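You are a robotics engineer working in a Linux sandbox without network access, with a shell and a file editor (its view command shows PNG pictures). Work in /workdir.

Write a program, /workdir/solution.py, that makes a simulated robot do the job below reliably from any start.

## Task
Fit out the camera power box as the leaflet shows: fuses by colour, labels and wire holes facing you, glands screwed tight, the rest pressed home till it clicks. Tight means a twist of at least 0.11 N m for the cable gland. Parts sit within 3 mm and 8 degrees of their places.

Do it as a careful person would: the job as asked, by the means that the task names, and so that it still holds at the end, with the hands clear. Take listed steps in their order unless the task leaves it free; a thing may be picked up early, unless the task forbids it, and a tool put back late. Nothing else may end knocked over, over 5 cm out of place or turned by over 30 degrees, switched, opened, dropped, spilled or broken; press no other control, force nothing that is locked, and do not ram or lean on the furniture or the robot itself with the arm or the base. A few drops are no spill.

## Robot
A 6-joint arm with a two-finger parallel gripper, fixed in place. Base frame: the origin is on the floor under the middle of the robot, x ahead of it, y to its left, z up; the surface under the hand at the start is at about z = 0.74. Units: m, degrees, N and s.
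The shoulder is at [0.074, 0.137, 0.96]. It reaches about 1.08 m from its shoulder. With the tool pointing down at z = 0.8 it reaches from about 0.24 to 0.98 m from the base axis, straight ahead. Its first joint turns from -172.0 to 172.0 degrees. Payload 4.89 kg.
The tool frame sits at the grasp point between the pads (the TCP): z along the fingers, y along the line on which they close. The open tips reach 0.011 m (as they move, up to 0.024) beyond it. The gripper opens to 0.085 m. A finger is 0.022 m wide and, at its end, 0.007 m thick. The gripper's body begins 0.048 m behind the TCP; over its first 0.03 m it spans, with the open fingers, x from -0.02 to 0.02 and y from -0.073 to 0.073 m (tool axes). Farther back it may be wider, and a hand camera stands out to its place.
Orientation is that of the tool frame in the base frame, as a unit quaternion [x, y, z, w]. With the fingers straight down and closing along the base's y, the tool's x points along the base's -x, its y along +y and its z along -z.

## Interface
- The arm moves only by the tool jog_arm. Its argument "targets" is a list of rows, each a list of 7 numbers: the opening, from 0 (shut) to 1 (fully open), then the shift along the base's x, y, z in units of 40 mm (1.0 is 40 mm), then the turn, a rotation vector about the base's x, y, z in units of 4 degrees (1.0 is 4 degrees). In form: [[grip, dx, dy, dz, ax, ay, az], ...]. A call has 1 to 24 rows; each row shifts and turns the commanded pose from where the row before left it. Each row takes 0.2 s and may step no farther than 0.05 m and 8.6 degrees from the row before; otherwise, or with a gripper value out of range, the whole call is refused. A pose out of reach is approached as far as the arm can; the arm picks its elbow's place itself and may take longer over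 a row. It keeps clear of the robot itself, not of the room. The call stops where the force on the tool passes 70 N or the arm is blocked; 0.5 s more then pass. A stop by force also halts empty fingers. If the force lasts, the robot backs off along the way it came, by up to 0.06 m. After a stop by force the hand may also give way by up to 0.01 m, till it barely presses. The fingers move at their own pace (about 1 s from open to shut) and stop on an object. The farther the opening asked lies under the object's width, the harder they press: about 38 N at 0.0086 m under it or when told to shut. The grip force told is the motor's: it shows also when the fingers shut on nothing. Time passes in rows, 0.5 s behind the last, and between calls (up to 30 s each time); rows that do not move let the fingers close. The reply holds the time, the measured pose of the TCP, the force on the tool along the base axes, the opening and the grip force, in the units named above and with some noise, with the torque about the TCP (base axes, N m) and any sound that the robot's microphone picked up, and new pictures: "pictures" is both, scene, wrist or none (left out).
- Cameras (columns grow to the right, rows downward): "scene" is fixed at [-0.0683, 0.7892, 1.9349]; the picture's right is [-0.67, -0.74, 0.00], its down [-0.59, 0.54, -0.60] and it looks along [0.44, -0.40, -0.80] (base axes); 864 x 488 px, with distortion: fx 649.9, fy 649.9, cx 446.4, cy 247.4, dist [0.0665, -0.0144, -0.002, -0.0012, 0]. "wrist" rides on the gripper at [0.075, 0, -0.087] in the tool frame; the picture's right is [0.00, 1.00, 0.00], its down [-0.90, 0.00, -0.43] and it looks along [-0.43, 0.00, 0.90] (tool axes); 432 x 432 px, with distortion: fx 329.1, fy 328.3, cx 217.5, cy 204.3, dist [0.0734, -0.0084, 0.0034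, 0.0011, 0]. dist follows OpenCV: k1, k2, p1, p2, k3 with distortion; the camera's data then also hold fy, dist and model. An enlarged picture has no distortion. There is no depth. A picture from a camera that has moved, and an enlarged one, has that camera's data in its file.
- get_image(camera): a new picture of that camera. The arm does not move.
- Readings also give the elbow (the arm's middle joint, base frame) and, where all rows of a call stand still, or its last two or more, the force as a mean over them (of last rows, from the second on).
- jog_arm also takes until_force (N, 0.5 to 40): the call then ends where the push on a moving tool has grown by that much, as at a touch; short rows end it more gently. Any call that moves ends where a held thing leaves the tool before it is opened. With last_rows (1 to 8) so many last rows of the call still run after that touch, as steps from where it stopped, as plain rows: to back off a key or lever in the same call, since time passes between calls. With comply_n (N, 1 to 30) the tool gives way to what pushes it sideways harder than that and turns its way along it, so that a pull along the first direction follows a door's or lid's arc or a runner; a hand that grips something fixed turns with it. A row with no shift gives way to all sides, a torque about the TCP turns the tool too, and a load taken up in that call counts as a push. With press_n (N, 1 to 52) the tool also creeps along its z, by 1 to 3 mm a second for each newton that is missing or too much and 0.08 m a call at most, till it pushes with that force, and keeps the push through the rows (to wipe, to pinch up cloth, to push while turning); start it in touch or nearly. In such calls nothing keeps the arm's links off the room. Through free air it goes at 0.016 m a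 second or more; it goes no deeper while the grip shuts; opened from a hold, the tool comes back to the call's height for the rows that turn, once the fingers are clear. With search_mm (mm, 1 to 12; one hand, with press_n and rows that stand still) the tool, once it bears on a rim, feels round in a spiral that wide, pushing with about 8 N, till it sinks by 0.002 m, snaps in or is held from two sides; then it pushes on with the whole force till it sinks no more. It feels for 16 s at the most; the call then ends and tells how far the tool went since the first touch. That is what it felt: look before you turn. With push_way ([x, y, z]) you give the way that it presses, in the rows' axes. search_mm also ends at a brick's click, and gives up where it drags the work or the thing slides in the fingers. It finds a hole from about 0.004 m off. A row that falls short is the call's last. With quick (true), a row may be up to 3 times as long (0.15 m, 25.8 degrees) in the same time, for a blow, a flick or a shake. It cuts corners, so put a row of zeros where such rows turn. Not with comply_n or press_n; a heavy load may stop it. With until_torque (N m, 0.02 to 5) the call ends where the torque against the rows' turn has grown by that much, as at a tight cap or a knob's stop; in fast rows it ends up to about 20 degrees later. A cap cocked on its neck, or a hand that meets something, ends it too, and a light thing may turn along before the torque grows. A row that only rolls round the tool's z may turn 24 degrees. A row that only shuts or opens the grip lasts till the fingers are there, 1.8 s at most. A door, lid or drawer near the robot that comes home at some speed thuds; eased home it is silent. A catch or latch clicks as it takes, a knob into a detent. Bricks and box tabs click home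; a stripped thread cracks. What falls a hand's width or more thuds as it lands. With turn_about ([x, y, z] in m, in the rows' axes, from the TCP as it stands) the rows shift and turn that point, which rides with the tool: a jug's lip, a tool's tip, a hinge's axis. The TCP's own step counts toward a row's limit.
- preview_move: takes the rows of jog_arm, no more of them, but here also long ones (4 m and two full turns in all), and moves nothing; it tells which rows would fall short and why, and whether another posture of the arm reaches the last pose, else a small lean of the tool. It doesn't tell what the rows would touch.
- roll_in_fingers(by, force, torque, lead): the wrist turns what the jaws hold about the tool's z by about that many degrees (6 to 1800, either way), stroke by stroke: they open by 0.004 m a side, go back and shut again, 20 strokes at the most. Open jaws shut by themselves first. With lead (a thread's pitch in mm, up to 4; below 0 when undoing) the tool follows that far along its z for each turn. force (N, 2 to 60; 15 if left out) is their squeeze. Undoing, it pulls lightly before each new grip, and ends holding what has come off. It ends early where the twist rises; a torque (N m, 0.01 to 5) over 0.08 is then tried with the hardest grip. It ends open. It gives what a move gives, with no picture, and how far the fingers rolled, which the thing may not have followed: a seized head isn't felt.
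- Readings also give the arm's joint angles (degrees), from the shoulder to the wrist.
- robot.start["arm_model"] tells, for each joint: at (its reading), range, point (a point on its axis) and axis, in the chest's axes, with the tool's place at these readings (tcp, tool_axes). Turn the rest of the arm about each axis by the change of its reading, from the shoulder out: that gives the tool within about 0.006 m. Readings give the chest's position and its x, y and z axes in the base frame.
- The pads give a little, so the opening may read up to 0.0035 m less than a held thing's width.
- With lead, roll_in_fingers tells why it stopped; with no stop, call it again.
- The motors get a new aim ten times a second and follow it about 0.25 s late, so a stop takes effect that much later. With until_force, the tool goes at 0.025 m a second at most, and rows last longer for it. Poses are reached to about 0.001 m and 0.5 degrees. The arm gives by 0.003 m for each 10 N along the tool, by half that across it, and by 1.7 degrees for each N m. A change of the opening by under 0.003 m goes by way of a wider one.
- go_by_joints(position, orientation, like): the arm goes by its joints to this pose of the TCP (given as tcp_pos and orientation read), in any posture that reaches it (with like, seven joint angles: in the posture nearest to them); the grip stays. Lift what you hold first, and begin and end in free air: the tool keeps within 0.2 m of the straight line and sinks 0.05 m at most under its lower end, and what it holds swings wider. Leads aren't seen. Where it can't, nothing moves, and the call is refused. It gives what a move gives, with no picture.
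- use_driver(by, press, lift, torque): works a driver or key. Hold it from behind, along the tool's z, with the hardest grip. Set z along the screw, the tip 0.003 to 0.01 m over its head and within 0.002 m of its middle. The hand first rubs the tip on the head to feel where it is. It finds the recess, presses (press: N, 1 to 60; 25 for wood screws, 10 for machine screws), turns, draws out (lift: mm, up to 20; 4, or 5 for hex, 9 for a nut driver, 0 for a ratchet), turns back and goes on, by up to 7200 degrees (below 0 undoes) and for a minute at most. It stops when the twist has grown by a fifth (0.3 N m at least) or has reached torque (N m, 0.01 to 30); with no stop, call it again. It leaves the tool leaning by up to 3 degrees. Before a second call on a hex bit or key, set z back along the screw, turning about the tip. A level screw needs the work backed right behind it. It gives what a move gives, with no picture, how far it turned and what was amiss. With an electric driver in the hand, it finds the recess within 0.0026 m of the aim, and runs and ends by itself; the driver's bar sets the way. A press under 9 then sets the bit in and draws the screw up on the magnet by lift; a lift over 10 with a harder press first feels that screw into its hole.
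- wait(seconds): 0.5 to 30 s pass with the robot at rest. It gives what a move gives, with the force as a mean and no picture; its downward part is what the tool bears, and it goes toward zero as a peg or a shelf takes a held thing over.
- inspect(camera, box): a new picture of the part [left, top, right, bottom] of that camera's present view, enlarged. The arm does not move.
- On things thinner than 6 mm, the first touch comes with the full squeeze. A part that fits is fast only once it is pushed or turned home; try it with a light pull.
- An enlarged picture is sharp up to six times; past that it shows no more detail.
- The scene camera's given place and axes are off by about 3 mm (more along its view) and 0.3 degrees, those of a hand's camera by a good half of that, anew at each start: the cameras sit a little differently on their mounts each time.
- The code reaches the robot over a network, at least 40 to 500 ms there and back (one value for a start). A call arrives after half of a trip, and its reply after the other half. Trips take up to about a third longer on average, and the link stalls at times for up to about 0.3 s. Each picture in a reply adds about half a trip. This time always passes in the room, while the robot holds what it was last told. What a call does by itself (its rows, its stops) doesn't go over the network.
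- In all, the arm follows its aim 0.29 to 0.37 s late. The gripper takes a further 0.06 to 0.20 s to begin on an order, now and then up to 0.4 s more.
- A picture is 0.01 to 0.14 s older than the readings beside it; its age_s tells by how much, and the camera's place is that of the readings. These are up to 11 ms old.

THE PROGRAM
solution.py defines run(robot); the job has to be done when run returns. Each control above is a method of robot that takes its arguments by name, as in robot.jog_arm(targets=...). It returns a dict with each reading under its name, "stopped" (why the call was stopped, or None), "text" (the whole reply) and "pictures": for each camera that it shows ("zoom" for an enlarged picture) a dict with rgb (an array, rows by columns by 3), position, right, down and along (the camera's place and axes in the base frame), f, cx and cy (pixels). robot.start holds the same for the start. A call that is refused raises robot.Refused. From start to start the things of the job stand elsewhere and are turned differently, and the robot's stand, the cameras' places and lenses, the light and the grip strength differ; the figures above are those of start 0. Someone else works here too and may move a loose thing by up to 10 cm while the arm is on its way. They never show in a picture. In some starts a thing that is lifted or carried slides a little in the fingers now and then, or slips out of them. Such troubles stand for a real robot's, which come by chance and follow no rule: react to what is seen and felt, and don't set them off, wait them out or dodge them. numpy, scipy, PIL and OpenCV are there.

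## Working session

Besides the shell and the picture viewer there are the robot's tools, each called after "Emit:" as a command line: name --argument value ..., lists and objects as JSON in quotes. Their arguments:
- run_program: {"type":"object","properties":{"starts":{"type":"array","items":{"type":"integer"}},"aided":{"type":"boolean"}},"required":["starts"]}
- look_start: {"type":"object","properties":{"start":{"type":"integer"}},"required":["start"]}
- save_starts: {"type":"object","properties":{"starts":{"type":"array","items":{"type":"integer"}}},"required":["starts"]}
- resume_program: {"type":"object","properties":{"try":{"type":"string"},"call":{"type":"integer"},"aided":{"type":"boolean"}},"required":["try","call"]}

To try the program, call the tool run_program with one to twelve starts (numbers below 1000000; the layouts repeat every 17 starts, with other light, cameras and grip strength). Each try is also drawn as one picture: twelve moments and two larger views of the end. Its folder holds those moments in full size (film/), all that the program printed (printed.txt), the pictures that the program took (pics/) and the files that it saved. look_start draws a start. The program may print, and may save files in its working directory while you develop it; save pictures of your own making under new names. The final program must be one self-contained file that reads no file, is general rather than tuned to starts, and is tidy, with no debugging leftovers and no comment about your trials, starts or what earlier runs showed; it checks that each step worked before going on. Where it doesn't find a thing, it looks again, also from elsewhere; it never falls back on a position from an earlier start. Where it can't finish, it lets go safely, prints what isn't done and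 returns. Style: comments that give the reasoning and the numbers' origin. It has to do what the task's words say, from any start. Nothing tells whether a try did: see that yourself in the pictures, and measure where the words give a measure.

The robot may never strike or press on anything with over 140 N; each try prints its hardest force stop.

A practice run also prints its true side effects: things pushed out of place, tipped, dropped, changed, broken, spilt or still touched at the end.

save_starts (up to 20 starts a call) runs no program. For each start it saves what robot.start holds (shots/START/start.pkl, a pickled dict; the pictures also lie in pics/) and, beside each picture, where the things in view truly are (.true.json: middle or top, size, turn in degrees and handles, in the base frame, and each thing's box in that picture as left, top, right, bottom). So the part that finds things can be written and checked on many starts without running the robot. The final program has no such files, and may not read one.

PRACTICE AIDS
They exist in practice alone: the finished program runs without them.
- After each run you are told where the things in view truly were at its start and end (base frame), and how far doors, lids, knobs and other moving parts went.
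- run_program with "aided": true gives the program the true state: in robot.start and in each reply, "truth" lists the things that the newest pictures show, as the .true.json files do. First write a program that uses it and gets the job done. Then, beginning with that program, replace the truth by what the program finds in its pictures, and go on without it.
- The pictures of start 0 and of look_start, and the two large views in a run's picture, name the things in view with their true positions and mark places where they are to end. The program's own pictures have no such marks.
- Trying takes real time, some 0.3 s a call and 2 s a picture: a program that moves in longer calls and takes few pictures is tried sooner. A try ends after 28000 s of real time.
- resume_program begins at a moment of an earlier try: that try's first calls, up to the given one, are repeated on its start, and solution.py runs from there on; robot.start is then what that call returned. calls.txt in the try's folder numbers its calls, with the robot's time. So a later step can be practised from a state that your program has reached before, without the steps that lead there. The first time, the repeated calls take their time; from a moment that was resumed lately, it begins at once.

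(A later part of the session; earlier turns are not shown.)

```bash
cd /workdir && ls && wc -l src/* && cat build.sh && cat src/10_* src/20_* src/25_*
```

```text
__pycache__
build.sh
dev
mont.py
pics
runs
shots
solution.py
src
start0
v
  156 src/10_geometry.py
  207 src/20_shapes.py
   70 src/25_kinds.py
  219 src/30_view.py
   49 src/35_fit.py
  144 src/37_find.py
  172 src/40_arm.py
   51 src/45_bench.py
   78 src/50_pilot.py
  153 src/55_scout.py
  181 src/60_plan.py
 1480 total
#!/bin/bash
# build.sh [dev tail]: core.py always holds the sources alone; solution.py gets the tail too
cd /workdir; cat src/*.py > dev/core.py; cat dev/core.py "$@" > solution.py; python3 -m py_compile solution.py
"""Fits out the camera power box in the leaflet's order.

The hand camera is first calibrated on the labels of the circuit board, which
also gives the box's place. Each part is then found by its colour, measured by
fitting a small solid model to close pictures, gripped, measured again in the
fingers and pressed or screwed home. A part that lies badly is set down in a
better pose first. Lengths are metres, or millimetres where MM follows; a pose
is a 4 x 4 matrix in the base frame.
"""
from collections import Counter, namedtuple
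from contextlib import suppress
from functools import lru_cache

import cv2
import numpy as np
from scipy.optimize import least_squares
from scipy.spatial import ConvexHull
from scipy.spatial.transform import Rotation, Slerp

MM = 0.001
X, Y, Z = np.eye(3)


def log(*a): pass


class Setback(Exception):
    """A step did not work; the caller looks again and retries."""


# ---------------------------------------------------------------- geometry

def unit(v):
    return v / np.maximum(np.linalg.norm(v, axis=-1, keepdims=True), 1e-12)


def dot(a, b):
    return np.einsum('...i,...i->...', a, b)


def cross(a, b):
    return a[..., [1, 2, 0]] * b[..., [2, 0, 1]] - a[..., [2, 0, 1]] * b[..., [1, 2, 0]]


def turn(axis, degrees):
    return cv2.Rodrigues(np.asarray(axis, float) * np.radians(degrees))[0]


def turn_between(a, b):
    """The rotation vector (degrees, base axes) that takes pose a's axes to b's."""
    return np.degrees(Rotation.from_matrix(b[:3, :3] @ a[:3, :3].T).as_rotvec())


def angle(a, b):
    return np.degrees(np.arccos(np.clip(dot(unit(a), unit(b)), -1, 1)))


def pose(place=(0, 0, 0), axes=np.eye(3)):
    place, axes = np.asarray(place, float), np.asarray(axes)
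    result = np.zeros(np.broadcast_shapes(place.shape[:-1], axes.shape[:-2]) + (4, 4))
    result[..., :3, :3], result[..., :3, 3], result[..., 3, 3] = axes, place, 1
    return result


def shifted(frame, by):
    return pose(frame[..., :3, 3] + by, frame[..., :3, :3])


def turned_about(point, rotation):
    return pose(point - rotation @ point, rotation)


def inverse(frame):
    return np.linalg.inv(frame)


def apply(frame, points):
    return np.asarray(points) @ frame[:3, :3].T + frame[:3, 3]


def grid(*steps):
    """All combinations of the given values, one a row."""
    return np.stack(np.meshgrid(*steps, indexing='ij'), -1).reshape(-1, len(steps))


def around(reach, step):
    count = int(round(reach / step))
    return np.arange(-count, count + 1) * step


def cuboids(*spans):
    """Cuboids from (x0, x1, y0, y1, z0, z1) in mm. Rows: middle, three axes, half sizes."""
    ends = np.array(spans, float).reshape(-1, 3, 2) * MM
    result = np.zeros((len(ends), 5, 3))
    result[:, 0], result[:, 1:4] = ends.mean(2), np.eye(3)
    result[:, 4] = abs(ends[..., 1] - ends[..., 0]) / 2
    return result


def span(x, y, length, width, z0, z1):
    return x - length / 2, x + length / 2, y - width / 2, y + width / 2, z0, z1


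def placed(frames, boxes):
    """The cuboids at one pose, or at each of many."""
    result = np.empty(frames.shape[:-2] + boxes.shape)
    result[..., :4, :] = boxes[:, :4] @ np.swapaxes(frames[..., None, :3, :3], -1, -2)
    result[..., 0, :] += frames[..., None, :3, 3]
    result[..., 4, :] = boxes[:, 4]
    return result


def extent(boxes):
    """Half sizes along the base's axes."""
    return (abs(boxes[..., 1:4, :]) * boxes[..., 4, :, None]).sum(-2)


def clearance(groups, obstacles, enough=6 * MM):
    """Each group of cuboids' least gap to the obstacles, by the separating axis test."""
    result = np.full(len(groups), enough)
    if not len(groups) or not len(obstacles):
        return result
    boxes = groups.reshape(-1, 5, 3)
    reach, size = extent(boxes) + enough, extent(obstacles)
    near = np.ones((len(boxes), len(obstacles)), bool)
    for k in range(3):
        near &= abs(boxes[:, 0, k, None] - obstacles[:, 0, k]) < reach[:, k, None] + size[:, k]
    i, j = np.nonzero(near)

    def gap(a, b, axes):
        along = np.swapaxes(axes, 1, 2)
        room = (abs((a[:, :1] - b[:, :1]) @ along) - a[:, 4:] @ abs(a[:, 1:4] @ along)
                - b[:, 4:] @ abs(b[:, 1:4] @ along))[:, 0]
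        return np.where(dot(axes, axes) > 0.5, room, -1).max(1)

    a, b = boxes[i], obstacles[j]
    by_faces = gap(a, b, np.concatenate([a[:, 1:4], b[:, 1:4]], 1))
    close = by_faces < enough
    a, b = a[close], b[close]
    by_edges = gap(a, b, unit(cross(a[:, 1:4, None], b[:, None, 1:4]).reshape(-1, 9, 3)))
    np.minimum.at(result, i[close] // groups.shape[1], np.maximum(by_faces[close], by_edges))
    return result


def behind(points, eye, boxes):
    """Which points the cuboids hide from the eye."""
    if not len(boxes) or not len(points):
        return np.zeros(len(points), bool)
    axes = np.swapaxes(boxes[:, 1:4], 1, 2)
    start = (points - boxes[:, :1]) @ axes
    way = (eye - points) @ axes + 1e-12
    one, other = (-boxes[:, 4:] - start) / way, (boxes[:, 4:] - start) / way
    enter, leave = np.minimum(one, other).max(2), np.maximum(one, other).min(2)
    return ((enter < leave) & (leave > 0.004) & (enter < 1)).any(0)


# ------------------------------------------------------------------ shapes

class Shape:
    """Convex solids and painted patches (given in mm), kept as sample points.

    An edge sample holds its place, its direction, the normals of its two faces,
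    the radius that rounds it and whether it shows only as an outline. A face
    sample holds its place, its normal and its paint.
    """

    def __init__(self, step):
        self.step = step * MM
        self.edges, self.faces = np.zeros((0, 14)), np.zeros((0, 6))
        self.paints = np.zeros(0, str)
        self.solids, self.corners, self.boxes = [], np.zeros((0, 3)), cuboids()
        self.middle, self.radius = np.zeros(3), 0.0

    def block(self, limits, paint, rounding=0.0):
        x0, x1, y0, y1, z0, z1 = np.array(limits) + rounding * np.array([1, -1] * 3)
        outline = [(x0, y0), (x1, y0), (x1, y1), (x0, y1)]
        return self._solid([[(x, y, z) for x, y in outline] for z in (z0, z1)], paint, rounding)

    def lathe(self, profile, paint, at=(0, 0), sides=24):
        """A solid of revolution from (radius, height) pairs, bottom first."""
        return self._solid([circle(*at, z, r, sides) for r, z in profile], paint, 0.0)

    def patch(self, outline, normal, paint):
        outline = np.array(outline, float) * MM
        if cross(outline[1] - outline[0], outline[2] - outline[1]) @ normal < 0:
            outline = outline[::-1]
        places = self.faces[:, :3]
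        self._keep_faces((abs((places - outline[0]) @ normal) > 0.2 * MM)
                         | (self._inset(places, outline, normal) < -0.4 * MM))
        self._face(outline, normal, paint, 0.0)
        for a, b in zip(outline, np.roll(outline, -1, 0)):
            self._edge(a, b, normal, normal, 0.0, False)
        return self

    def _solid(self, rings, paint, rounding):
        rings, rounding = np.array(rings, float) * MM, rounding * MM
        after = np.roll(rings, -1, 1)
        sides = unit(cross(after[:-1] - rings[:-1], rings[1:] - rings[:-1]))
        for level, k in np.ndindex(rings.shape[:2]):
            top = level == len(sides)
            self._edge(rings[level, k], after[level, k], sides[level - 1, k] if level else -Z,
                       Z if top else sides[level, k], rounding, False)
            if not top:
                self._edge(rings[level, k], rings[level + 1, k], sides[level, k - 1],
                           sides[level, k], rounding, rings.shape[1] > 6)
                self._face(np.array([rings[level, k], after[level, k], after[level + 1, k],
                                     rings[level + 1, k]]), sides[level, k], paint, rounding)
        self._face(rings[-1], Z, paint, rounding)
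        self._face(rings[0][::-1], -Z, paint, rounding)
        points = rings.reshape(-1, 3)
        self.solids.append(np.unique(ConvexHull(points).equations.round(7), axis=0)
                           - [0, 0, 0, rounding])
        points = points + np.sign(points - points.mean(0)) * rounding
        self.corners = np.vstack([self.corners, points])
        self.boxes = np.vstack([self.boxes, cuboids(np.c_[points.min(0), points.max(0)] / MM)])
        self.middle = (self.corners.min(0) + self.corners.max(0)) / 2
        self.radius = np.linalg.norm(self.corners - self.middle, axis=1).max()
        return self

    def _edge(self, a, b, normal, other, rounding, smooth):
        count = max(1, round(np.linalg.norm(b - a) / self.step))
        rest = [*unit(b - a), *normal, *other, rounding, smooth]
        self.edges = np.vstack([self.edges] + [[*(a + (b - a) * (k + 0.5) / count), *rest]
                                               for k in range(count)])

    def _face(self, outline, normal, paint, rounding):
        middle, along = outline.mean(0), unit(outline[1] - outline[0])
        steps = around(np.linalg.norm(outline - middle, axis=1).max(), 1.2 * self.step)
        places = middle + grid(steps, steps) @ np.array([along, cross(normal, along)])
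        places = places[self._inset(places, outline, normal) > 0.4 * MM] + rounding * normal
        self.faces = np.vstack([self.faces, np.c_[places, np.tile(normal, (len(places), 1))]])
        self.paints = np.r_[self.paints, np.full(len(places), paint)]

    def _keep_faces(self, keep):
        self.faces, self.paints = self.faces[keep], self.paints[keep]

    @staticmethod
    def _inset(places, outline, normal):
        inward = unit(cross(normal, np.roll(outline, -1, 0) - outline))
        return (places @ inward.T - dot(outline, inward)).min(1, initial=1.0)

    def _hidden(self, points, eye):
        """Which points the shape itself hides; a ray may graze a solid by 1.5 mm."""
        hidden, way = np.zeros(len(points), bool), unit(eye - points)
        for planes in self.solids:
            rate = way @ planes[:, :3].T + 1e-12
            meet = -(points @ planes[:, :3].T + planes[:, 3] + 0.1 * MM) / rate
            enter = np.where(rate < 0, meet, 0).max(1)
            hidden |= np.where(rate > 0, meet, 1).min(1) - enter > 1.5 * MM
        return hidden

    def seen_edges(self, eye):
        """Edge points seen from the eye, their sideways normals, and which are outline."""
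        e = self.edges
        sight = unit(eye - e[:, :3])
        one, other = dot(sight, e[:, 6:9]), dot(sight, e[:, 9:12])
        outline = one * other <= 0
        # A crease beside a face seen nearly edge on merges with the outline.
        seen = outline | ((np.minimum(one, other) > 0.12) & (e[:, 13] == 0))
        e, sight, outline = e[seen], sight[seen], outline[seen]
        bisector, sideways = unit(e[:, 6:9] + e[:, 9:12]), unit(cross(e[:, 3:6], sight))
        sideways[dot(sideways, bisector) < 0] *= -1
        points = e[:, :3] + e[:, 12:13] * np.where(outline[:, None], sideways, bisector)
        seen = ~self._hidden(points, eye)
        clear = outline | (dot(e[:, 6:9], e[:, 9:12]) > 0.999)
        return points[seen], sideways[seen], clear[seen]

    def seen_faces(self, eye):
        """Face points seen from the eye, their paints, and how squarely each is seen."""
        facing = dot(unit(eye - self.faces[:, :3]), self.faces[:, 3:])
        seen = np.flatnonzero(facing > 0.15)
        seen = seen[~self._hidden(self.faces[seen, :3], eye)]
        return self.faces[seen, :3], self.paints[seen], facing[seen]


def circle(x, y, z, radius, sides=24):
    a = np.arange(sides) * 2 * np.pi / sides
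    return np.c_[x + radius * np.cos(a), y + radius * np.sin(a), np.full(sides, z)]


def level_patch(x, y, length, width, z):
    x0, x1, y0, y1 = span(x, y, length, width, z, z)[:4]
    return [(x0, y0, z), (x1, y0, z), (x1, y1, z), (x0, y1, z)]


def front_patch(x, y, width, z0, z1):
    return [(x, y - width / 2, z0), (x, y + width / 2, z0),
            (x, y + width / 2, z1), (x, y - width / 2, z1)]


# The parts' sizes are triangulated from close pictures. Each part's frame is the
# one that it has in the box: origin under its middle, z up, its front facing -x.

def fuse_shape(colour):
    shape = Shape(1.0).block(span(0, 0, 19.1, 5.0, 6.5, 18.8), colour, 0.5)
    for x in (-4.65, 4.65):
        shape.block(span(x, 0, 5.2, 0.7, 0, 6.5), 'other')
    return shape


def terminal_shape():
    shape = Shape(1.0).block(span(0, 0, 14, 15.2, 6.8, 22.6), 'green', 0.5)
    shape.block(span(0, 0, 6.7, 14, 0, 6.8), 'green', 0.5)
    for y in (-5.1, 0, 5.1):
        shape.patch(front_patch(-7, y, 3.4, 10.8, 16), -X, 'other')     # wire holes
        shape.patch(circle(1.5, y, 22.6, 1.7, 8), Z, 'other')           # screws
    return shape


def module_shape(colour, width, height):
    shape = Shape(1.5).block(span(0, 0, 20, width, 6.8, height), colour, 1.0)
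    shape.block(span(0, 0, 10.5, 19.5, 0, 6.8), 'black')
    return shape.patch(front_patch(-10, 0, width - 5.5, height - 15.3, height - 3), -X, 'other')


def gland_shape():
    shape = Shape(1.5).lathe([(11, 13), (11, 28.5), (8.5, 31)], 'black')
    shape.lathe([(13.5, 7), (13.5, 13)], 'black', sides=6)
    shape.lathe([(7.5, 0), (7.5, 7)], 'black')
    return shape.patch(circle(0, 0, 31, 4.1, 16), Z, 'other')


def battery_shape():
    shape = Shape(3.0).block(span(0, 0, 97, 43, 0, 52), 'black')
    for x, paint in ((POST, 'red'), (-POST, 'other')):
        shape.patch(level_patch(x, 0, 24, 26, 52), Z, paint)
        shape.lathe([(2.5, 52), (2.5, 59.5)], 'any', (x, 0), 8)
    return shape


def cap_shape(colour):
    shape = Shape(1.0).lathe([(7.5, 0), (7.5, 13.4), (6, 15)], colour)
    return shape.patch(circle(0, 0, 0, 3, 12), -Z, 'any')               # the bore


def cover_shape():
    shape = Shape(3.0).block(span(0, 0, 30, 133, 0, 28), 'any')   # only its top shows a tint
    return shape.patch(level_patch(0, 0, 30, 133, 28), Z, 'clear')


# The box's frame: origin under its middle on the mat, x to its back, y to the
# left. Its sizes (mm) are triangulated like those of the parts.
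POST = 33.0                                   # battery posts, from its middle
BOARD_TOP = 9.3
COLUMNS = (0, 27, 54, 81, 108)                # y of the five channels
LABEL_X, FUSE_X, TERMINAL_X, MODULE_X = -35.0, -12.0, -58.0, 42.0
SURGE_Y, RELAY_YS = 6.5, (59.0, 104.0)
BOSS_X, BOSS_YS, BOSS_TOP = -64.2, (-105.8, -55.8), 21.5
TRAY = (29.8, -81.2)
BOARD = span(-10, 54, 152, 150, 3, BOARD_TOP)
MAT = span(-10, 0, 300, 760, -8, 0)
FUSE_HOLDERS = [(-95.0, 194.0 + 38 * k) for k in range(5)]


def board_marks():
    """The labels of the circuit board: flat and sharp, so good to calibrate on."""
    shape = Shape(2.0)
    for y in COLUMNS:
        shape.patch(level_patch(LABEL_X, y, 11, 21, BOARD_TOP), Z, 'other')
        shape.patch(level_patch(-74.0, y, 6, 21, BOARD_TOP), Z, 'other')
    return shape


# ------------------------------------------------------------------- parts

SQUARE_TURNS = Rotation.create_group('O').as_matrix().round()


class Kind:
    """A sort of part: its shape, its main paint, and how many turns about z leave it the same."""

    def __init__(self, name, shape, paint, folds=1):
        self.name, self.shape, self.paint, self.folds = name, shape, paint, folds
        self.body = shape.boxes[0]
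        self.round, self.large = folds > 2, shape.radius > 0.05
        # Turns that leave the body's outline nearly as it is; the details must decide.
        alike = abs(abs(SQUARE_TURNS) @ self.body[4] - self.body[4]).max(1) < 1.3 * MM
        self.lookalikes = [turned_about(self.body[0], r) for r in SQUARE_TURNS[alike]
                           if r[2, 2] > 0 or name != 'fuse cover']
        # The orientations that the search tries; large parts can only rest on a face.
        ups = grid(*[around(1 if self.large else 2, 1)] * 3)
        ups = ups[(ups[:, 0] >= 0) & (ups.any(1)) & ((ups[:, 1] == 0) | (not self.round))]
        if self.large:
            ups = np.array([Z]) if name == 'fuse cover' else np.eye(3)
        ups = np.unique(unit(ups).round(6), axis=0)
        self.orientations = np.array([
            [turn(Z, yaw) @ righting(up) for yaw in range(0, 360, 5 if self.large else 15)]
            for up in ups])
        self.square = abs(ups).max(1) > 0.99

    def apart(self, frame, other):
        """By how many degrees two poses of the part differ."""
        if self.round:
            return angle(frame[:3, 2], other[:3, 2])
        return min(np.linalg.norm(turn_between(frame, other @ pose(axes=turn(Z, a))))
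                   for a in range(0, 360, 360 // self.folds))


def righting(direction):
    """The least rotation that makes the direction point up."""
    axis = cross(direction, Z)
    return turn(unit(axis) if np.linalg.norm(axis) > 1e-6 else X, angle(direction, Z))


FUSES = {colour: Kind(f'{colour} fuse', fuse_shape(colour), colour, 2)
         for colour in ('purple', 'pink', 'red', 'orange')}
GLAND = Kind('gland', gland_shape(), 'black', 6)
COVER = Kind('fuse cover', cover_shape(), 'clear', 2)
TERMINAL = Kind('terminal block', terminal_shape(), 'green')
RELAY = Kind('relay', module_shape('blue', 28, 33), 'blue')
SURGE = Kind('surge guard', module_shape('yellow', 34, 43), 'yellow')
BATTERY = Kind('battery', battery_shape(), 'black')
RED_CAP, GREY_CAP = (Kind(f'{colour} cap', cap_shape(colour), colour, 12)
                     for colour in ('red', 'grey'))


# What lies on the bench; the tall parts come first, since they may hide the others.
STOCK = {BATTERY: 1, SURGE: 1, RELAY: 2, GLAND: 2, COVER: 1, TERMINAL: 5, RED_CAP: 1, GREY_CAP: 1}


class Part:
    def __init__(self, kind, frame):
        self.kind, self.frame, self.seated = kind, frame, False

    @property
    def middle(self):
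        return apply(self.frame, self.kind.shape.middle)

    @property
    def boxes(self):
        return placed(self.frame, self.kind.shape.boxes)
```

```bash
cd /workdir && cat src/30_* src/35_*
```

```text
# ---------------------------------------------------------------- pictures

def ramp(value, low, high):
    return np.clip((value - low) / (high - low), 0, 1)


def blurred(image, sigma):
    return cv2.GaussianBlur(image, (0, 0), sigma)


def contrast(change, level):
    """The size of a change of light as the eye would judge it; shadows count little."""
    mix = np.float32([[2.4, 2.4, 2.4], [10, -10, 0], [6, 6, -12]])
    return np.linalg.norm(change / (level + 0.004) ** 0.77 @ mix.T, axis=-1)


# Hue, its spread and the least saturation of each paint, once the mat is made white.
HUES = {'purple': (270, 18, 0.14), 'pink': (334, 14, 0.14), 'red': (2, 10, 0.25),
        'orange': (25, 11, 0.3), 'yellow': (52, 13, 0.4), 'green': (128, 16, 0.25)}


def likeness(paint, hue, saturation, value, red_clipped):
    def hue_near(middle, spread):
        off = (hue - middle + 180) % 360 - 180
        if paint in ('pink', 'orange', 'yellow'):   # a clipped red channel pushes the hue from red
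            off = np.where(red_clipped & (off * (180 - middle) > 0), off / 6, off)
        return ramp(abs(off), spread + 2, spread - 2)

    if paint in HUES:
        middle, spread, least = HUES[paint]
        return (hue_near(middle, spread) * ramp(saturation, least - 0.04, least + 0.04)
                * ramp(saturation * value, 0.06, 0.1))
    if paint == 'blue':     # a relay has hue 220 and saturation 0.62, the table 211.5 and 0.4
        return (ramp((hue - 211.5) / 9 + (saturation - 0.4) / 0.22, 0.75, 1.15)
                * hue_near(228, 16) * ramp(saturation, 0.16, 0.24))
    if paint == 'black':    # shadows are as dark, but yellowish on the mat and blue on the table
        shadow = hue_near(50, 50) * ramp(saturation, 0.04, 0.08) * ramp(value, 0.2, 0.28)
        return ramp(value, 0.56, 0.46) * ramp(saturation - 0.02 / (value + 0.01), 0.2, 0.12) * (1 - shadow)
    # The grey cap and the clear cover are bluer than the mat and paler than the table.
    least = 0.04 if paint == 'grey' else 0.026
    return (hue_near(215, 35) * ramp(saturation, least - 0.008, least + 0.008)
            * ramp(saturation, 0.3, 0.24) * ramp(value, 0.25, 0.35) * ~red_clipped)


class View:
    """A picture with its camera's pose, and the cuboids that may hide things in it."""

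    def __init__(self, picture, correction=np.eye(4), hand=cuboids(), white=160):
        u, _, v = np.linalg.svd(np.c_[picture['right'], picture['down'], picture['along']])
        self.given = pose(picture['position'], u @ v)
        self.frame = self.given @ correction
        self.rgb = np.asarray(picture['rgb'], np.float32)
        self.focal = np.array([picture['f'], picture.get('fy', picture['f'])])
        self.centre = np.array([picture['cx'], picture['cy']])
        self.bulge = picture.get('dist', [0])[0]
        self.size = np.array(self.rgb.shape[1::-1])
        self.hand = self.blockers = hand
        self.white, self.cache = np.float32(white), {}

    @property
    def eye(self):
        return self.frame[:3, 3]

    def project(self, points):
        local = (points - self.eye) @ self.frame[:3, :3]
        flat = local[..., :2] / np.maximum(local[..., 2:], 1e-3)
        if self.bulge:
            flat = flat * (1 + self.bulge * dot(flat, flat))[..., None]
        return flat * self.focal + self.centre

    def rays(self, pixels):
        flat = (np.asarray(pixels, float) - self.centre) / self.focal
        flat = flat / (1 + self.bulge * dot(flat, flat))[..., None]
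        return unit(flat @ self.frame[:3, :2].T + self.frame[:3, 2])

    def hit(self, pixels, height):
        rays = self.rays(pixels)
        return self.eye + rays * (height - self.eye[2]) / np.minimum(rays[..., 2:], -1e-3)

    def pixel_size(self, point):
        return max((point - self.eye) @ self.frame[:3, 2], 0.02) / self.focal[0]

    def frames(self, points, border=2):
        pixels = self.project(points)
        return ((pixels > border) & (pixels < self.size - 1 - border)).all(-1)

    def shows(self, points):
        return self.frames(points) & ~behind(points, self.eye, self.blockers)

    def sample(self, image, points):
        """The image's values at a table of points."""
        return cv2.remap(image, self.project(points).astype(np.float32), None,
                         cv2.INTER_LINEAR, borderMode=cv2.BORDER_REPLICATE)

    def paint(self, name):
        """How much each pixel looks like the paint, from 0 to 1."""
        if 'hsv' not in self.cache:
            smooth = blurred(self.rgb, 1.2)
            hue, saturation, value = cv2.split(cv2.cvtColor(smooth / self.white, cv2.COLOR_RGB2HSV))
            saturation[smooth.min(2) > 240] = 0       # burnt out: its tint is the balance's own
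            self.cache['hsv'] = hue, saturation, value, smooth[..., 0] > 247
        if name not in self.cache:
            self.cache[name] = np.float32(likeness(name, *self.cache['hsv']))
        return self.cache[name]

    def light(self, sigma):
        """The picture in linear light, in which a blurred edge stays in its place."""
        if sigma not in self.cache:
            self.cache[sigma] = blurred(((self.rgb + 14) / 269) ** 2.4, sigma)   # sRGB's curve
        return self.cache[sigma]

    def edge_offsets(self, points, sideways, reach):
        """How far sideways of each point the best edge lies, and how sharp a step it is."""
        pixel = self.pixel_size(points.mean(0))
        stride = int(np.ceil(reach / pixel / 16))
        steps = around(max(reach, 3 * pixel) + 2 * stride * pixel, stride * pixel)
        profile = self.sample(self.light(0.5 + 0.6 * stride),
                              points[:, None] + steps[:, None] * sideways[:, None])
        change = profile[:, 2:] - profile[:, :-2]
        slope = contrast(change, profile.mean(1, keepdims=True))
        before, here, after = slope[:, :-2], slope[:, 1:-1], slope[:, 2:]
        steps = steps[2:-2]
        peaks = contrast(change[:, 1:-1], profile[:, 2:-2]) * ((here >= before) & (here >= after))
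        best = (np.sqrt(peaks) * np.exp(-0.7 * (steps / steps[-1]) ** 2)).argmax(1)
        a, b, c, peak = (v[np.arange(len(points)), best] for v in (before, here, after, peaks))
        between = np.clip(0.5 * (c - a) / np.maximum(2 * b - a - c, 1e-6), -0.5, 0.5)
        return steps[best] + between * stride * pixel, peak


def level_grid(frame, xs, ys, z):
    """A table of points (mm) in a level plane of the frame: rows along x, columns along y."""
    return apply(frame, grid(xs, ys, [z]) * MM).reshape(len(xs), len(ys), 3)


# ----------------------------------------------- the box and the calibration

TABLE_GUESS = 0.74     # given with the task; the calibration measures the true height


def greenness(view):
    r, g, b = cv2.split(blurred(view.rgb, 0.8))
    return ramp((g - np.maximum(r, b)) / (g + 10), 0.04, 0.14)


def rough_box(view):
    """The box's pose from its green board, which way round from the bands across it."""
    green, best = greenness(view), (0.3, None)
    closed = cv2.morphologyEx(np.uint8(green > 0.5), cv2.MORPH_CLOSE, np.ones((9, 9)))
    height = TABLE_GUESS - MAT[4] * MM
    ys = np.arange(-8, 117, 6)
    bare = np.vstack([grid([8, 16, 24, 60], ys, [BOARD_TOP]),
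                      grid(np.arange(-80, 61, 10), [-16, 124], [BOARD_TOP])]) * MM
    covered = np.vstack([grid([LABEL_X, FUSE_X - 6, FUSE_X + 6, -92, 74], ys, [BOARD_TOP]),
                         grid(np.arange(-80, 61, 10), [-28], [BOARD_TOP])]) * MM
    shifts = grid(around(30 * MM, 3 * MM), around(30 * MM, 3 * MM), [0])
    for outline in cv2.findContours(closed, cv2.RETR_EXTERNAL, cv2.CHAIN_APPROX_SIMPLE)[0]:
        flat = view.hit(outline[:, 0], height + BOARD_TOP * MM)[:, :2]
        middle, sides, heading = cv2.minAreaRect(np.float32(flat))
        if min(sides) < 0.11 or max(sides) > 0.2:
            continue
        for yaw in heading + (np.arange(4)[:, None] * 90 + around(9, 3)).ravel():
            axes = turn(Z, yaw)
            box = pose([*middle, height] - axes @ cuboids(BOARD)[0, 0] * [1, 1, 0], axes)
            on, off = (view.sample(green, apply(box, p) + shifts[:, None]).mean(1)
                       for p in (bare, covered))
            score = on - off
            if score.max() > best[0]:
                best = score.max(), shifted(box, shifts[score.argmax()])
    return best[1]


def locate_labels(view, box, swing):
    """The box's pose as one close view shows it, by correlating the two rows of labels."""
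    green, best = greenness(view), (0.45, None)
    xs, ys, margin = np.arange(-82, 26, 0.5), np.arange(-18, 126, 0.5), 40
    x, y = np.meshgrid(xs, ys, indexing='ij')
    in_column = abs(y[..., None] - np.array(COLUMNS)).min(2) < 10.5
    marked = in_column & ((abs(x - LABEL_X) < 5.5) | (abs(x + 74) < 3))
    template = np.float32(~marked & ((abs(x - FUSE_X) > 12) | (abs(y - COLUMNS[2]) > 64)))
    wide = [v[0] + 0.5 * np.arange(-margin, len(v) + margin) for v in (xs, ys)]
    for yaw in around(swing, 1.0):
        frame = box @ turned_about(cuboids(BOARD)[0, 0], turn(Z, yaw))
        match = cv2.matchTemplate(view.sample(green, level_grid(frame, *wide, BOARD_TOP)),
                                  template, cv2.TM_CCOEFF_NORMED)
        _, score, _, (column, row) = cv2.minMaxLoc(match)
        if score > best[0]:
            best = score, frame @ pose(np.array([row - margin, column - margin, 0]) * 0.5 * MM)
    return best[1]


def calibrate(views, boxes):
    """The camera's correction and the box's pose that make all views agree.

    Each edge found of a label spans a plane through the lens, in which the
    model's edge has to lie. Also gives the mean distance that is left.
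    """
    marks, planes = board_marks(), []
    for view, box in zip(views, boxes):
        box = refine(marks, box, [view], (1.5, 0.8), resting(box))
        points, sideways, _ = marks.seen_edges(apply(inverse(box), view.eye))
        there, sideways = apply(box, points), sideways @ box[:3, :3].T
        offsets, steps = view.edge_offsets(there, sideways, 0.8 * MM)
        sight = unit(there + offsets[:, None] * sideways - view.eye)
        normals = unit(sideways - sight * dot(sideways, sight)[:, None]) @ view.frame[:3, :3]
        good = view.shows(there) & (steps > 0.8) & (abs(offsets) < 0.9 * MM)
        planes.append((view.given, points[good], normals[good]))

    def unpack(v):
        return (pose(v[:3] * MM, turn(v[3:6], 1)), boxes[0] @ pose(v[6:9] * MM, turn(Z, v[9])))

    def misfit(v):
        correction, box = unpack(v)
        return np.concatenate([dot(apply(inverse(given @ correction) @ box, points), normals) / MM
                               for given, points, normals in planes])

    found = least_squares(misfit, np.zeros(10), loss='soft_l1', f_scale=0.2, diff_step=None)
    return *unpack(found.x), abs(found.fun).mean() * MM


# ------------------------------------------------- fitting shapes to pictures

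def belief(frame, shifts, turns, axes=np.eye(3)):
    """A pose believed to so many mm along, and so many degrees about, the given axes."""
    weights = np.zeros((6, 6))
    weights[:3, :3] = axes / (np.array(shifts) * MM) ** 2 @ axes.T
    weights[3:, 3:] = axes / np.radians(turns) ** 2 @ axes.T
    return frame, weights


def resting(frame):
    """Free to slide and turn on what it stands on, and no more."""
    return belief(frame, (30, 30, 0.02), (0.02, 0.02, 30))


def loose(frame):
    return belief(frame, (10, 10, 5), (15, 15, 30))


def refine(shape, frame, views, reaches, prior):
    """Moves the shape till its edges lie on those of the pictures, sought ever nearer (mm)."""
    believed, trust = prior
    for reach in np.array(reaches) * MM:
        middle, rows, gaps, weights = apply(frame, shape.middle), [], [], []
        for view in views:
            points, sideways, clear = shape.seen_edges(apply(inverse(frame), view.eye))
            points, sideways = apply(frame, points), sideways @ frame[:3, :3].T
            seen = view.shows(points)
            if seen.sum() > 5:
                points, sideways = points[seen], sideways[seen]
                offsets, steps = view.edge_offsets(points, sideways, reach)
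                rows.append(np.c_[sideways, cross(points - middle, sideways)])
                gaps.append(offsets)
                # Neighbours err alike, so a view counts as 20 samples good to 0.1 mm.
                weights.append(ramp(steps, 0.08, 0.6) * np.where(clear[seen], 1, 0.3)
                               * 20 / len(seen) / (0.1 * MM) ** 2)
        if not rows:
            break
        rows, gaps, weights = np.vstack(rows), np.concatenate(gaps), np.concatenate(weights)
        back = np.r_[apply(believed, shape.middle) - middle,
                     np.radians(turn_between(frame, believed))]
        change = np.zeros(6)
        for scale in reach * np.array([1, 0.5, 0.3, 0.25]):
            robust = rows.T * weights / (1 + ((gaps - rows @ change) / scale) ** 2) ** 2
            change = np.linalg.solve(robust @ rows + trust, robust @ gaps + trust @ back)
        frame = shifted(turned_about(middle, turn(np.degrees(change[3:]), 1)) @ frame, change[:3])
    return frame
```

```bash
cd /workdir && cat src/37_* src/40_*
```

```text
def outline_scores(kind, orientations, view, point, axes):
    """How well the paint round the point matches the silhouette, by orientation and by shift."""
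    shape = kind.shape
    cell = 1.2 * shape.step
    half = int(shape.radius / cell) + 4
    size, steps = 2 * half + 1, around((2 * half - 3) * cell, cell)
    table = (point + grid(steps, steps) @ axes[:2]).reshape(len(steps), len(steps), 3)
    paint = view.sample(blurred(view.paint(kind.paint), 0.4 * cell / view.pixel_size(point)), table)
    windows = np.lib.stride_tricks.sliding_window_view(paint, (size, size))
    local = np.float32(axes @ orientations.reshape(-1, 3, 3))

    def silhouettes(name):
        faces = shape.faces[shape.paints == name].T
        cells = np.int32(local[:, :2] @ np.float32((faces[:3] - shape.middle[:, None]) / cell) + half + 0.5)
        index = (np.arange(len(local))[:, None] * size + cells[:, 0]) * size + cells[:, 1]
        strip = np.zeros((len(local) * size, size), np.float32)
        strip.flat[index[local[:, 2] @ np.float32(faces[3:]) > 0]] = 1
        return cv2.morphologyEx(strip, cv2.MORPH_CLOSE, np.ones((3, 3)))

    inside = silhouettes(kind.paint)
    # Paint is wanted just inside the outline and not just outside it.
    weights = (inside - 0.9 * blurred(inside, 2.0)) * np.maximum(inside, 1 - silhouettes('any'))
    weights, inside = weights.reshape(len(local), -1), inside.reshape(len(local), -1)
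    scores = weights / (dot(weights, inside)[:, None] + 1e-6) @ windows.reshape(-1, size * size).T
    return scores.reshape(*orientations.shape[:2], *windows.shape[:2]), steps[half:-half]


def rough_fits(kind, views, point):
    """Likely poses from two views. A shift across both lines of sight is the same in both."""
    sights = [unit(view.eye - point) for view in views]
    across = unit(cross(*sights))
    axes = [np.array([across, cross(sight, across), sight]) for sight in sights]
    (first, shifts), (second, _) = (outline_scores(kind, kind.orientations, view, point, frame)
                                    for view, frame in zip(views, axes))
    both, fits = (first.max(3) + second.max(3)) / 2, []
    merit = both.max((1, 2))
    for up in np.argsort(-merit - 0.15 * kind.square)[:7]:
        if merit[up] < max(0.2, 0.6 * merit.max()):
            continue
        yaw, row = np.unravel_index(both[up].argmax(), both[up].shape)
        normals, sums = np.zeros((3, 3)), np.zeros(3)
        for view, scores, frame in zip(views, (first, second), axes):
            ray = unit(point + shifts[[row, scores[up, yaw, row].argmax()]] @ frame[:2] - view.eye)
            normals += np.eye(3) - np.outer(ray, ray)
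            sums += view.eye - ray * (ray @ view.eye)
        rotation = kind.orientations[up, yaw]
        fits.append(pose(np.linalg.solve(normals, sums) - rotation @ kind.shape.middle, rotation))
    return fits


def agreement(kind, frame, views):
    """The shares of the model's edges and of its paint that the pictures confirm."""
    totals = np.zeros((2, 2))
    for view in views:
        eye = apply(inverse(frame), view.eye)
        points, sideways, clear = kind.shape.seen_edges(eye)
        points, sideways = apply(frame, points), sideways @ frame[:3, :3].T
        slack = 0.25 * MM + 1.5 * view.pixel_size(points.mean(0))
        offsets, steps = view.edge_offsets(points, sideways, 2 * slack)
        weights = view.shows(points) * np.where(clear, 1, 0.5)
        totals[0] += weights @ (ramp(steps, 0.05, 0.35) * np.exp(-(offsets / slack) ** 2)), weights.sum()
        points, paints, facing = kind.shape.seen_faces(eye)
        points = apply(frame, points)
        weights = facing * view.shows(points)
        for paint in set(paints) - {'any'}:
            mine = paints == paint
            found = view.sample(view.paint(kind.paint if paint == 'other' else paint), points[None, mine])[0]
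            # Labels, holes and plugs are small but tell which way round the part is.
            share = weights[mine] * (1 if paint == kind.paint else 2)
            totals[1] += share @ (1 - found if paint == 'other' else found), share.sum()
    return totals[:, 0] / (totals[:, 1] + 2)


def within(limits, box, points, inset=1):
    """Whether the points lie over an area of the box's frame."""
    x, y, _ = apply(inverse(box), points).T / MM
    return ((x > limits[0] + inset) & (x < limits[1] - inset)
            & (y > limits[2] + inset) & (y < limits[3] - inset))


def ground(box, points):
    """The height of the mat or the table under each point."""
    return box[2, 3] + np.where(within(MAT, box, points), 0, MAT[4] * MM)


def identify(kind, views, point, box, guesses=()):
    """Poses of a part of this kind near the point, each with its merit, the best first."""
    shape = kind.shape

    def fitted(frame, reaches):
        frame = refine(shape, frame, views, np.array(reaches) * (shape.step / MM) ** 0.5, loose(frame))
        corners = apply(frame, shape.corners)
        sunk = (ground(box, corners) - corners[:, 2]).max()
        unlikely = 0.3 * ramp(sunk, 1.5 * MM, 5 * MM) + 0.06 * (frame[2, 2] < -0.7)
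        return agreement(kind, frame, views).mean() - unlikely, frame

    def ranked(fits):
        return sorted(fits, key=lambda fit: -fit[0])

    fits = ranked([fitted(frame, (3, 2.5, 2, 1.5, 1))
                   for frame in [*guesses, *rough_fits(kind, views[-2:], point)]])
    if fits:
        fits += [fitted(fits[0][1] @ other, (1.5, 1, 0.7)) for other in kind.lookalikes]
    return ranked(fits)


def cloths(views, box):
    """Cuboids over the wide green and yellow patches outside the box."""
    table = level_grid(box, np.arange(TABLE[0], 400, 5), np.arange(*TABLE[2:4], 5), 5)
    covered = np.zeros(table.shape[:2], bool)
    for view in views:
        paint = view.sample(view.paint('green') + view.paint('yellow'), table) * view.frames(table)
        _, labels, stats, _ = cv2.connectedComponentsWithStats(np.uint8(paint > 0.5))
        covered |= (labels > 0) & (stats[labels, cv2.CC_STAT_AREA] > 200)    # over 50 square cm
    cells = table[::3, ::3][covered[::3, ::3]]
    cells = cells[~within(BOX, box, cells, -20)]
    return placed(pose(cells), cuboids(span(0, 0, 15, 15, -13, 20))).reshape(-1, 5, 3)


def sightings(kind, views, box):
    """Blots of the kind's paint and outline, as (strength, place, eye), the strongest first."""
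    cell, found = 2.5, []
    xs, ys = np.arange(TABLE[0], 300, cell), np.arange(TABLE[2] + 15, TABLE[3] - 15, cell)
    table = level_grid(box, xs, ys, kind.shape.middle[2] / MM - 4)
    width = np.sort(kind.body[4])[:2].mean() / MM / cell       # half the blot's width, in cells
    for view in views:
        pixels = np.float32(view.project(table))
        paint = cv2.remap(view.paint(kind.paint), pixels, None, cv2.INTER_LINEAR)
        blot = blurred(paint, 0.8 * width) - blurred(paint, 2.2 * width)
        peaks = (blot > 0.15) & (blot == cv2.dilate(blot, np.ones((int(2 * width) | 1,) * 2)))
        # More of the paint all round means a cloth or the board rather than a part.
        crowding = cv2.blur(paint, (int(12 * width),) * 2)[peaks]
        for place, crowd in zip(table[peaks], crowding):
            sight = unit(view.eye - place)
            axes = np.array([unit(cross(X, sight)), unit(cross(sight, cross(X, sight))), sight])
            scores, shifts = outline_scores(kind, kind.orientations[kind.square], view, place, axes)
            best = np.unravel_index(scores.argmax(), scores.shape)
            place = view.hit(view.project(place + shifts[list(best[2:])] @ axes[:2]), place[2])
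            if view.shows(place[None])[0] and within(TABLE, box, place):
                found.append((scores.max() - 0.5 * crowd - 0.15 * within(BOX, box, place),
                              place, view.eye))
    return sorted(found, key=lambda sighting: -sighting[0])


# ---------------------------------------------------------------- the robot

OPEN = 0.085
DOWN = np.diag([-1.0, 1.0, -1.0])      # the tool's axes with the fingers straight down


def tip(width):
    """How far the fingertips reach past the TCP: they swing on links 57.5 mm long."""
    return np.sqrt(0.0575 ** 2 - (width / 2 - 0.0057) ** 2) - 0.0332


def fingers(width, inner=None):
    """Both fingers as cuboids in the tool frame, swept from an inner width to this one."""
    a, b, t = (width if inner is None else inner) / 2 / MM, width / 2 / MM, tip(width) / MM
    # The pad, the finger that tapers behind it, and the linkage.
    parts = [(11, a, b + 7.5, t - 38, t), (8, a + 6, b + 17, t - 17, t - 5),
             (9, a + 6, b + 24, t - 30, t - 17), (14, a + 3, b + 33, t - 42, t - 30),
             (20, a + 1, max(b + 33, 66), -100, t - 42)]
    return cuboids(*[(-x, x, side * y0, side * y1, z0, z1)
                     for x, y0, y1, z0, z1 in parts for side in (-1, 1)])


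# Palm, housing, camera, the block opposite it, and the wrist, each with a few mm to spare.
HAND_BODY = cuboids((-21, 21, -42, 42, -80, -48), (-40, 40, -42, 42, -190, -78),
                    (35, 104, -20, 20, -123, -76), (-64, -35, -20, 20, -122, -70),
                    (-50, 50, -50, 50, -305, -190))


class Arm:
    """Kinematics of the six joints, in the posture that the arm starts in.

    A pose is also told as a 'stance': the base's turn, the first wrist joint's
    distance and height, the wrist's pitch, and the last two joints' angles.
    Every pose on the straight way between two stances can be reached.
    """

    def __init__(self, start):
        model, chest = start['arm_model'], np.array(start['chest position'])
        points, sideways = np.array(model['point']), np.array(model['axis'][1])
        tcp, along = np.array(model['tcp']), np.array(model['axis'][6])
        # The wrist's centre is where the last two axes meet.
        self.hand = (tcp - points[5]) @ along
        centre = tcp - self.hand * along
        links = np.diff([*points[[1, 3, 4]], centre], axis=0)
        links -= np.outer(links @ sideways, sideways)
        self.upper, self.fore, self.wrist = np.linalg.norm(links, axis=1)
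        self.base = chest + points[0]
        self.offset = (centre - points[0]) @ sideways

    def stance(self, tools):
        along = tools[..., :3, 2]
        centre = tools[..., :3, 3] - self.hand * along - self.base
        distance = np.maximum(np.hypot(centre[..., 0], centre[..., 1]), self.offset)
        swing = np.arctan2(centre[..., 1], centre[..., 0]) - np.arcsin(self.offset / distance)
        ahead, left = self._plane(swing)
        link = unit(cross(along, left))
        joint = centre - self.wrist * link
        roll = np.arctan2(-dot(tools[..., :3, 0], cross(along, link)), -dot(tools[..., :3, 0], link))
        return np.stack([swing, dot(joint, ahead), joint[..., 2],
                         np.arctan2(link[..., 2], dot(link, ahead)),
                         np.arcsin(np.clip(dot(along, left), -1, 1)), roll], -1)

    @staticmethod
    def _plane(swing):
        c, s = np.cos(swing)[..., None], np.sin(swing)[..., None]
        return c * X + s * Y, c * Y - s * X

    def _wrist(self, stances):
        ahead, left = self._plane(stances[..., 0])
        link = np.cos(stances[..., 3:4]) * ahead + np.sin(stances[..., 3:4]) * Z
        joint = self.base + stances[..., 1:2] * ahead + self.offset * left + stances[..., 2:3] * Z
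        return pose(joint, np.stack([link, left, cross(link, left)], -1))

    def tool(self, stances):
        link, left, up, joint = np.moveaxis(self._wrist(stances)[..., :3, :], -1, 0)
        lean, roll = stances[..., 4:5], stances[..., 5:6]
        along = np.sin(lean) * left - np.cos(lean) * up
        x = -np.cos(roll) * link - np.sin(roll) * cross(along, link)
        return pose(joint + self.wrist * link + self.hand * along,
                    np.stack([x, cross(along, x), along], -1))

    def reaches(self, tools, spare=0.0):
        """Within the joints' ranges, and short of the stretched elbow; spare 1 keeps further in."""
        swing, distance, height, pitch, lean, roll = np.moveaxis(self.stance(tools), -1, 0)
        return ((np.hypot(distance, height) < self.upper + self.fore - (5 + 7 * spare) * MM)
                & (distance > 0.16) & (abs(swing) < 2.4) & (abs(pitch) < 1.4) & (abs(lean) < 1.2)
                & (abs(roll) < np.radians(169 - 7 * spare)))

    def bodies(self, tools, hand):
        """The hand's cuboids and, last, the two wrist housings, at each of the tool's poses."""
        housings = cuboids((-65, 60, -55, 55, -55, 55), (-55, 55, -190, -50, -55, 55))
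        return np.concatenate([placed(tools, np.vstack([hand, HAND_BODY])),
                               placed(self._wrist(self.stance(tools)), housings)], -3)


class Hand:
    """Moves the tool and takes its pictures."""

    def __init__(self, robot):
        self.robot, self.arm = robot, Arm(robot.start)
        self.sounds = ''
        self._take(robot.start)
        self.opening = self.width
        self.correction, self.white = np.eye(4), 160
        self.lens = View(robot.get_image(camera='wrist')['pictures']['wrist'])
        self.mount = inverse(self.tool) @ self.lens.frame

    def _take(self, reply):
        self.reply, self.width = reply, reply['width']
        self.tool = pose(reply['tcp_pos'], Rotation.from_quat(reply['orientation']).as_matrix())
        self.force = np.array(reply.get('mean force', reply['force']))
        self.sounds += ' '.join(line for line in reply['text'].splitlines() if 'sound' in line)
        return reply

    def call(self, control, **arguments):
        try:
            return self._take(getattr(self.robot, control)(**arguments))
        except self.robot.Refused as refusal:
            raise Setback(f'the robot refused a move: {refusal}') from None

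    def row(self, shift=(0, 0, 0), degrees=(0, 0, 0)):
        return [float(v) for v in (np.clip(self.opening / OPEN, 0, 1), *np.divide(shift, 0.04),
                                   *np.divide(degrees, 4))]

    def jog(self, rows, **options):
        for first in range(0, len(rows), 24):
            reply = self.call('jog_arm', targets=rows[first:first + 24], **options)
            if reply['stopped'] or 'out of reach' in reply['text']:
                return False
        return True

    def follow(self, tools, stride=0.045, **options):
        """Goes through the poses, counted from the measured one; False if it was stopped."""
        rows, last = [], self.tool
        for tool in tools:
            shift, degrees = tool[:3, 3] - last[:3, 3], turn_between(last, tool)
            count = int(max(np.linalg.norm(shift) / stride, np.linalg.norm(degrees) / 8.5)) + 1
            rows += [self.row(shift / count, degrees / count)] * count
            last = tool
        return self.jog(rows, **options)

    def settle(self, tool, within=0.25 * MM):
        """The arm stops up to 4 mm off its aim but reads true, so the rest is made up."""
        for _ in range(5):
            if (np.linalg.norm(tool[:3, 3] - self.tool[:3, 3]) < within
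                    and np.linalg.norm(turn_between(self.tool, tool)) < 0.5):
                break
            self.follow([tool])

    def grip(self, opening):
        self.opening = opening
        self.jog([self.row()])

    def look(self, point=None, radius=None, window=None):
        """An enlarged picture of a ball round a point, or of a window of the camera's view."""
        if window is None:
            self.lens.frame = self.tool @ self.mount @ self.correction
            full = self.lens.size.min()
            half = np.clip(radius / self.lens.pixel_size(point), full / 12, full / 2)
            middle = np.clip(self.lens.project(point), half, self.lens.size - half)
            window = [*(middle - half), *(middle + half)]
        reply = self.robot.inspect(camera='wrist', box=[int(round(v)) for v in window])
        hand = placed(self.tool, np.vstack([fingers(self.width + 3 * MM), HAND_BODY[:1]]))
        return View(reply['pictures']['zoom'], self.correction, hand, self.white)

    def aimed(self, point, distance, axes, pixel=(216, 130)):
        """The tool's pose that shows the point at a pixel, by default above the fingers."""
        camera = self.mount @ self.correction
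        sight = unit(np.r_[(pixel - self.lens.centre) / self.lens.focal, 1])
        return pose(point - axes @ apply(camera, sight * distance), axes)
```

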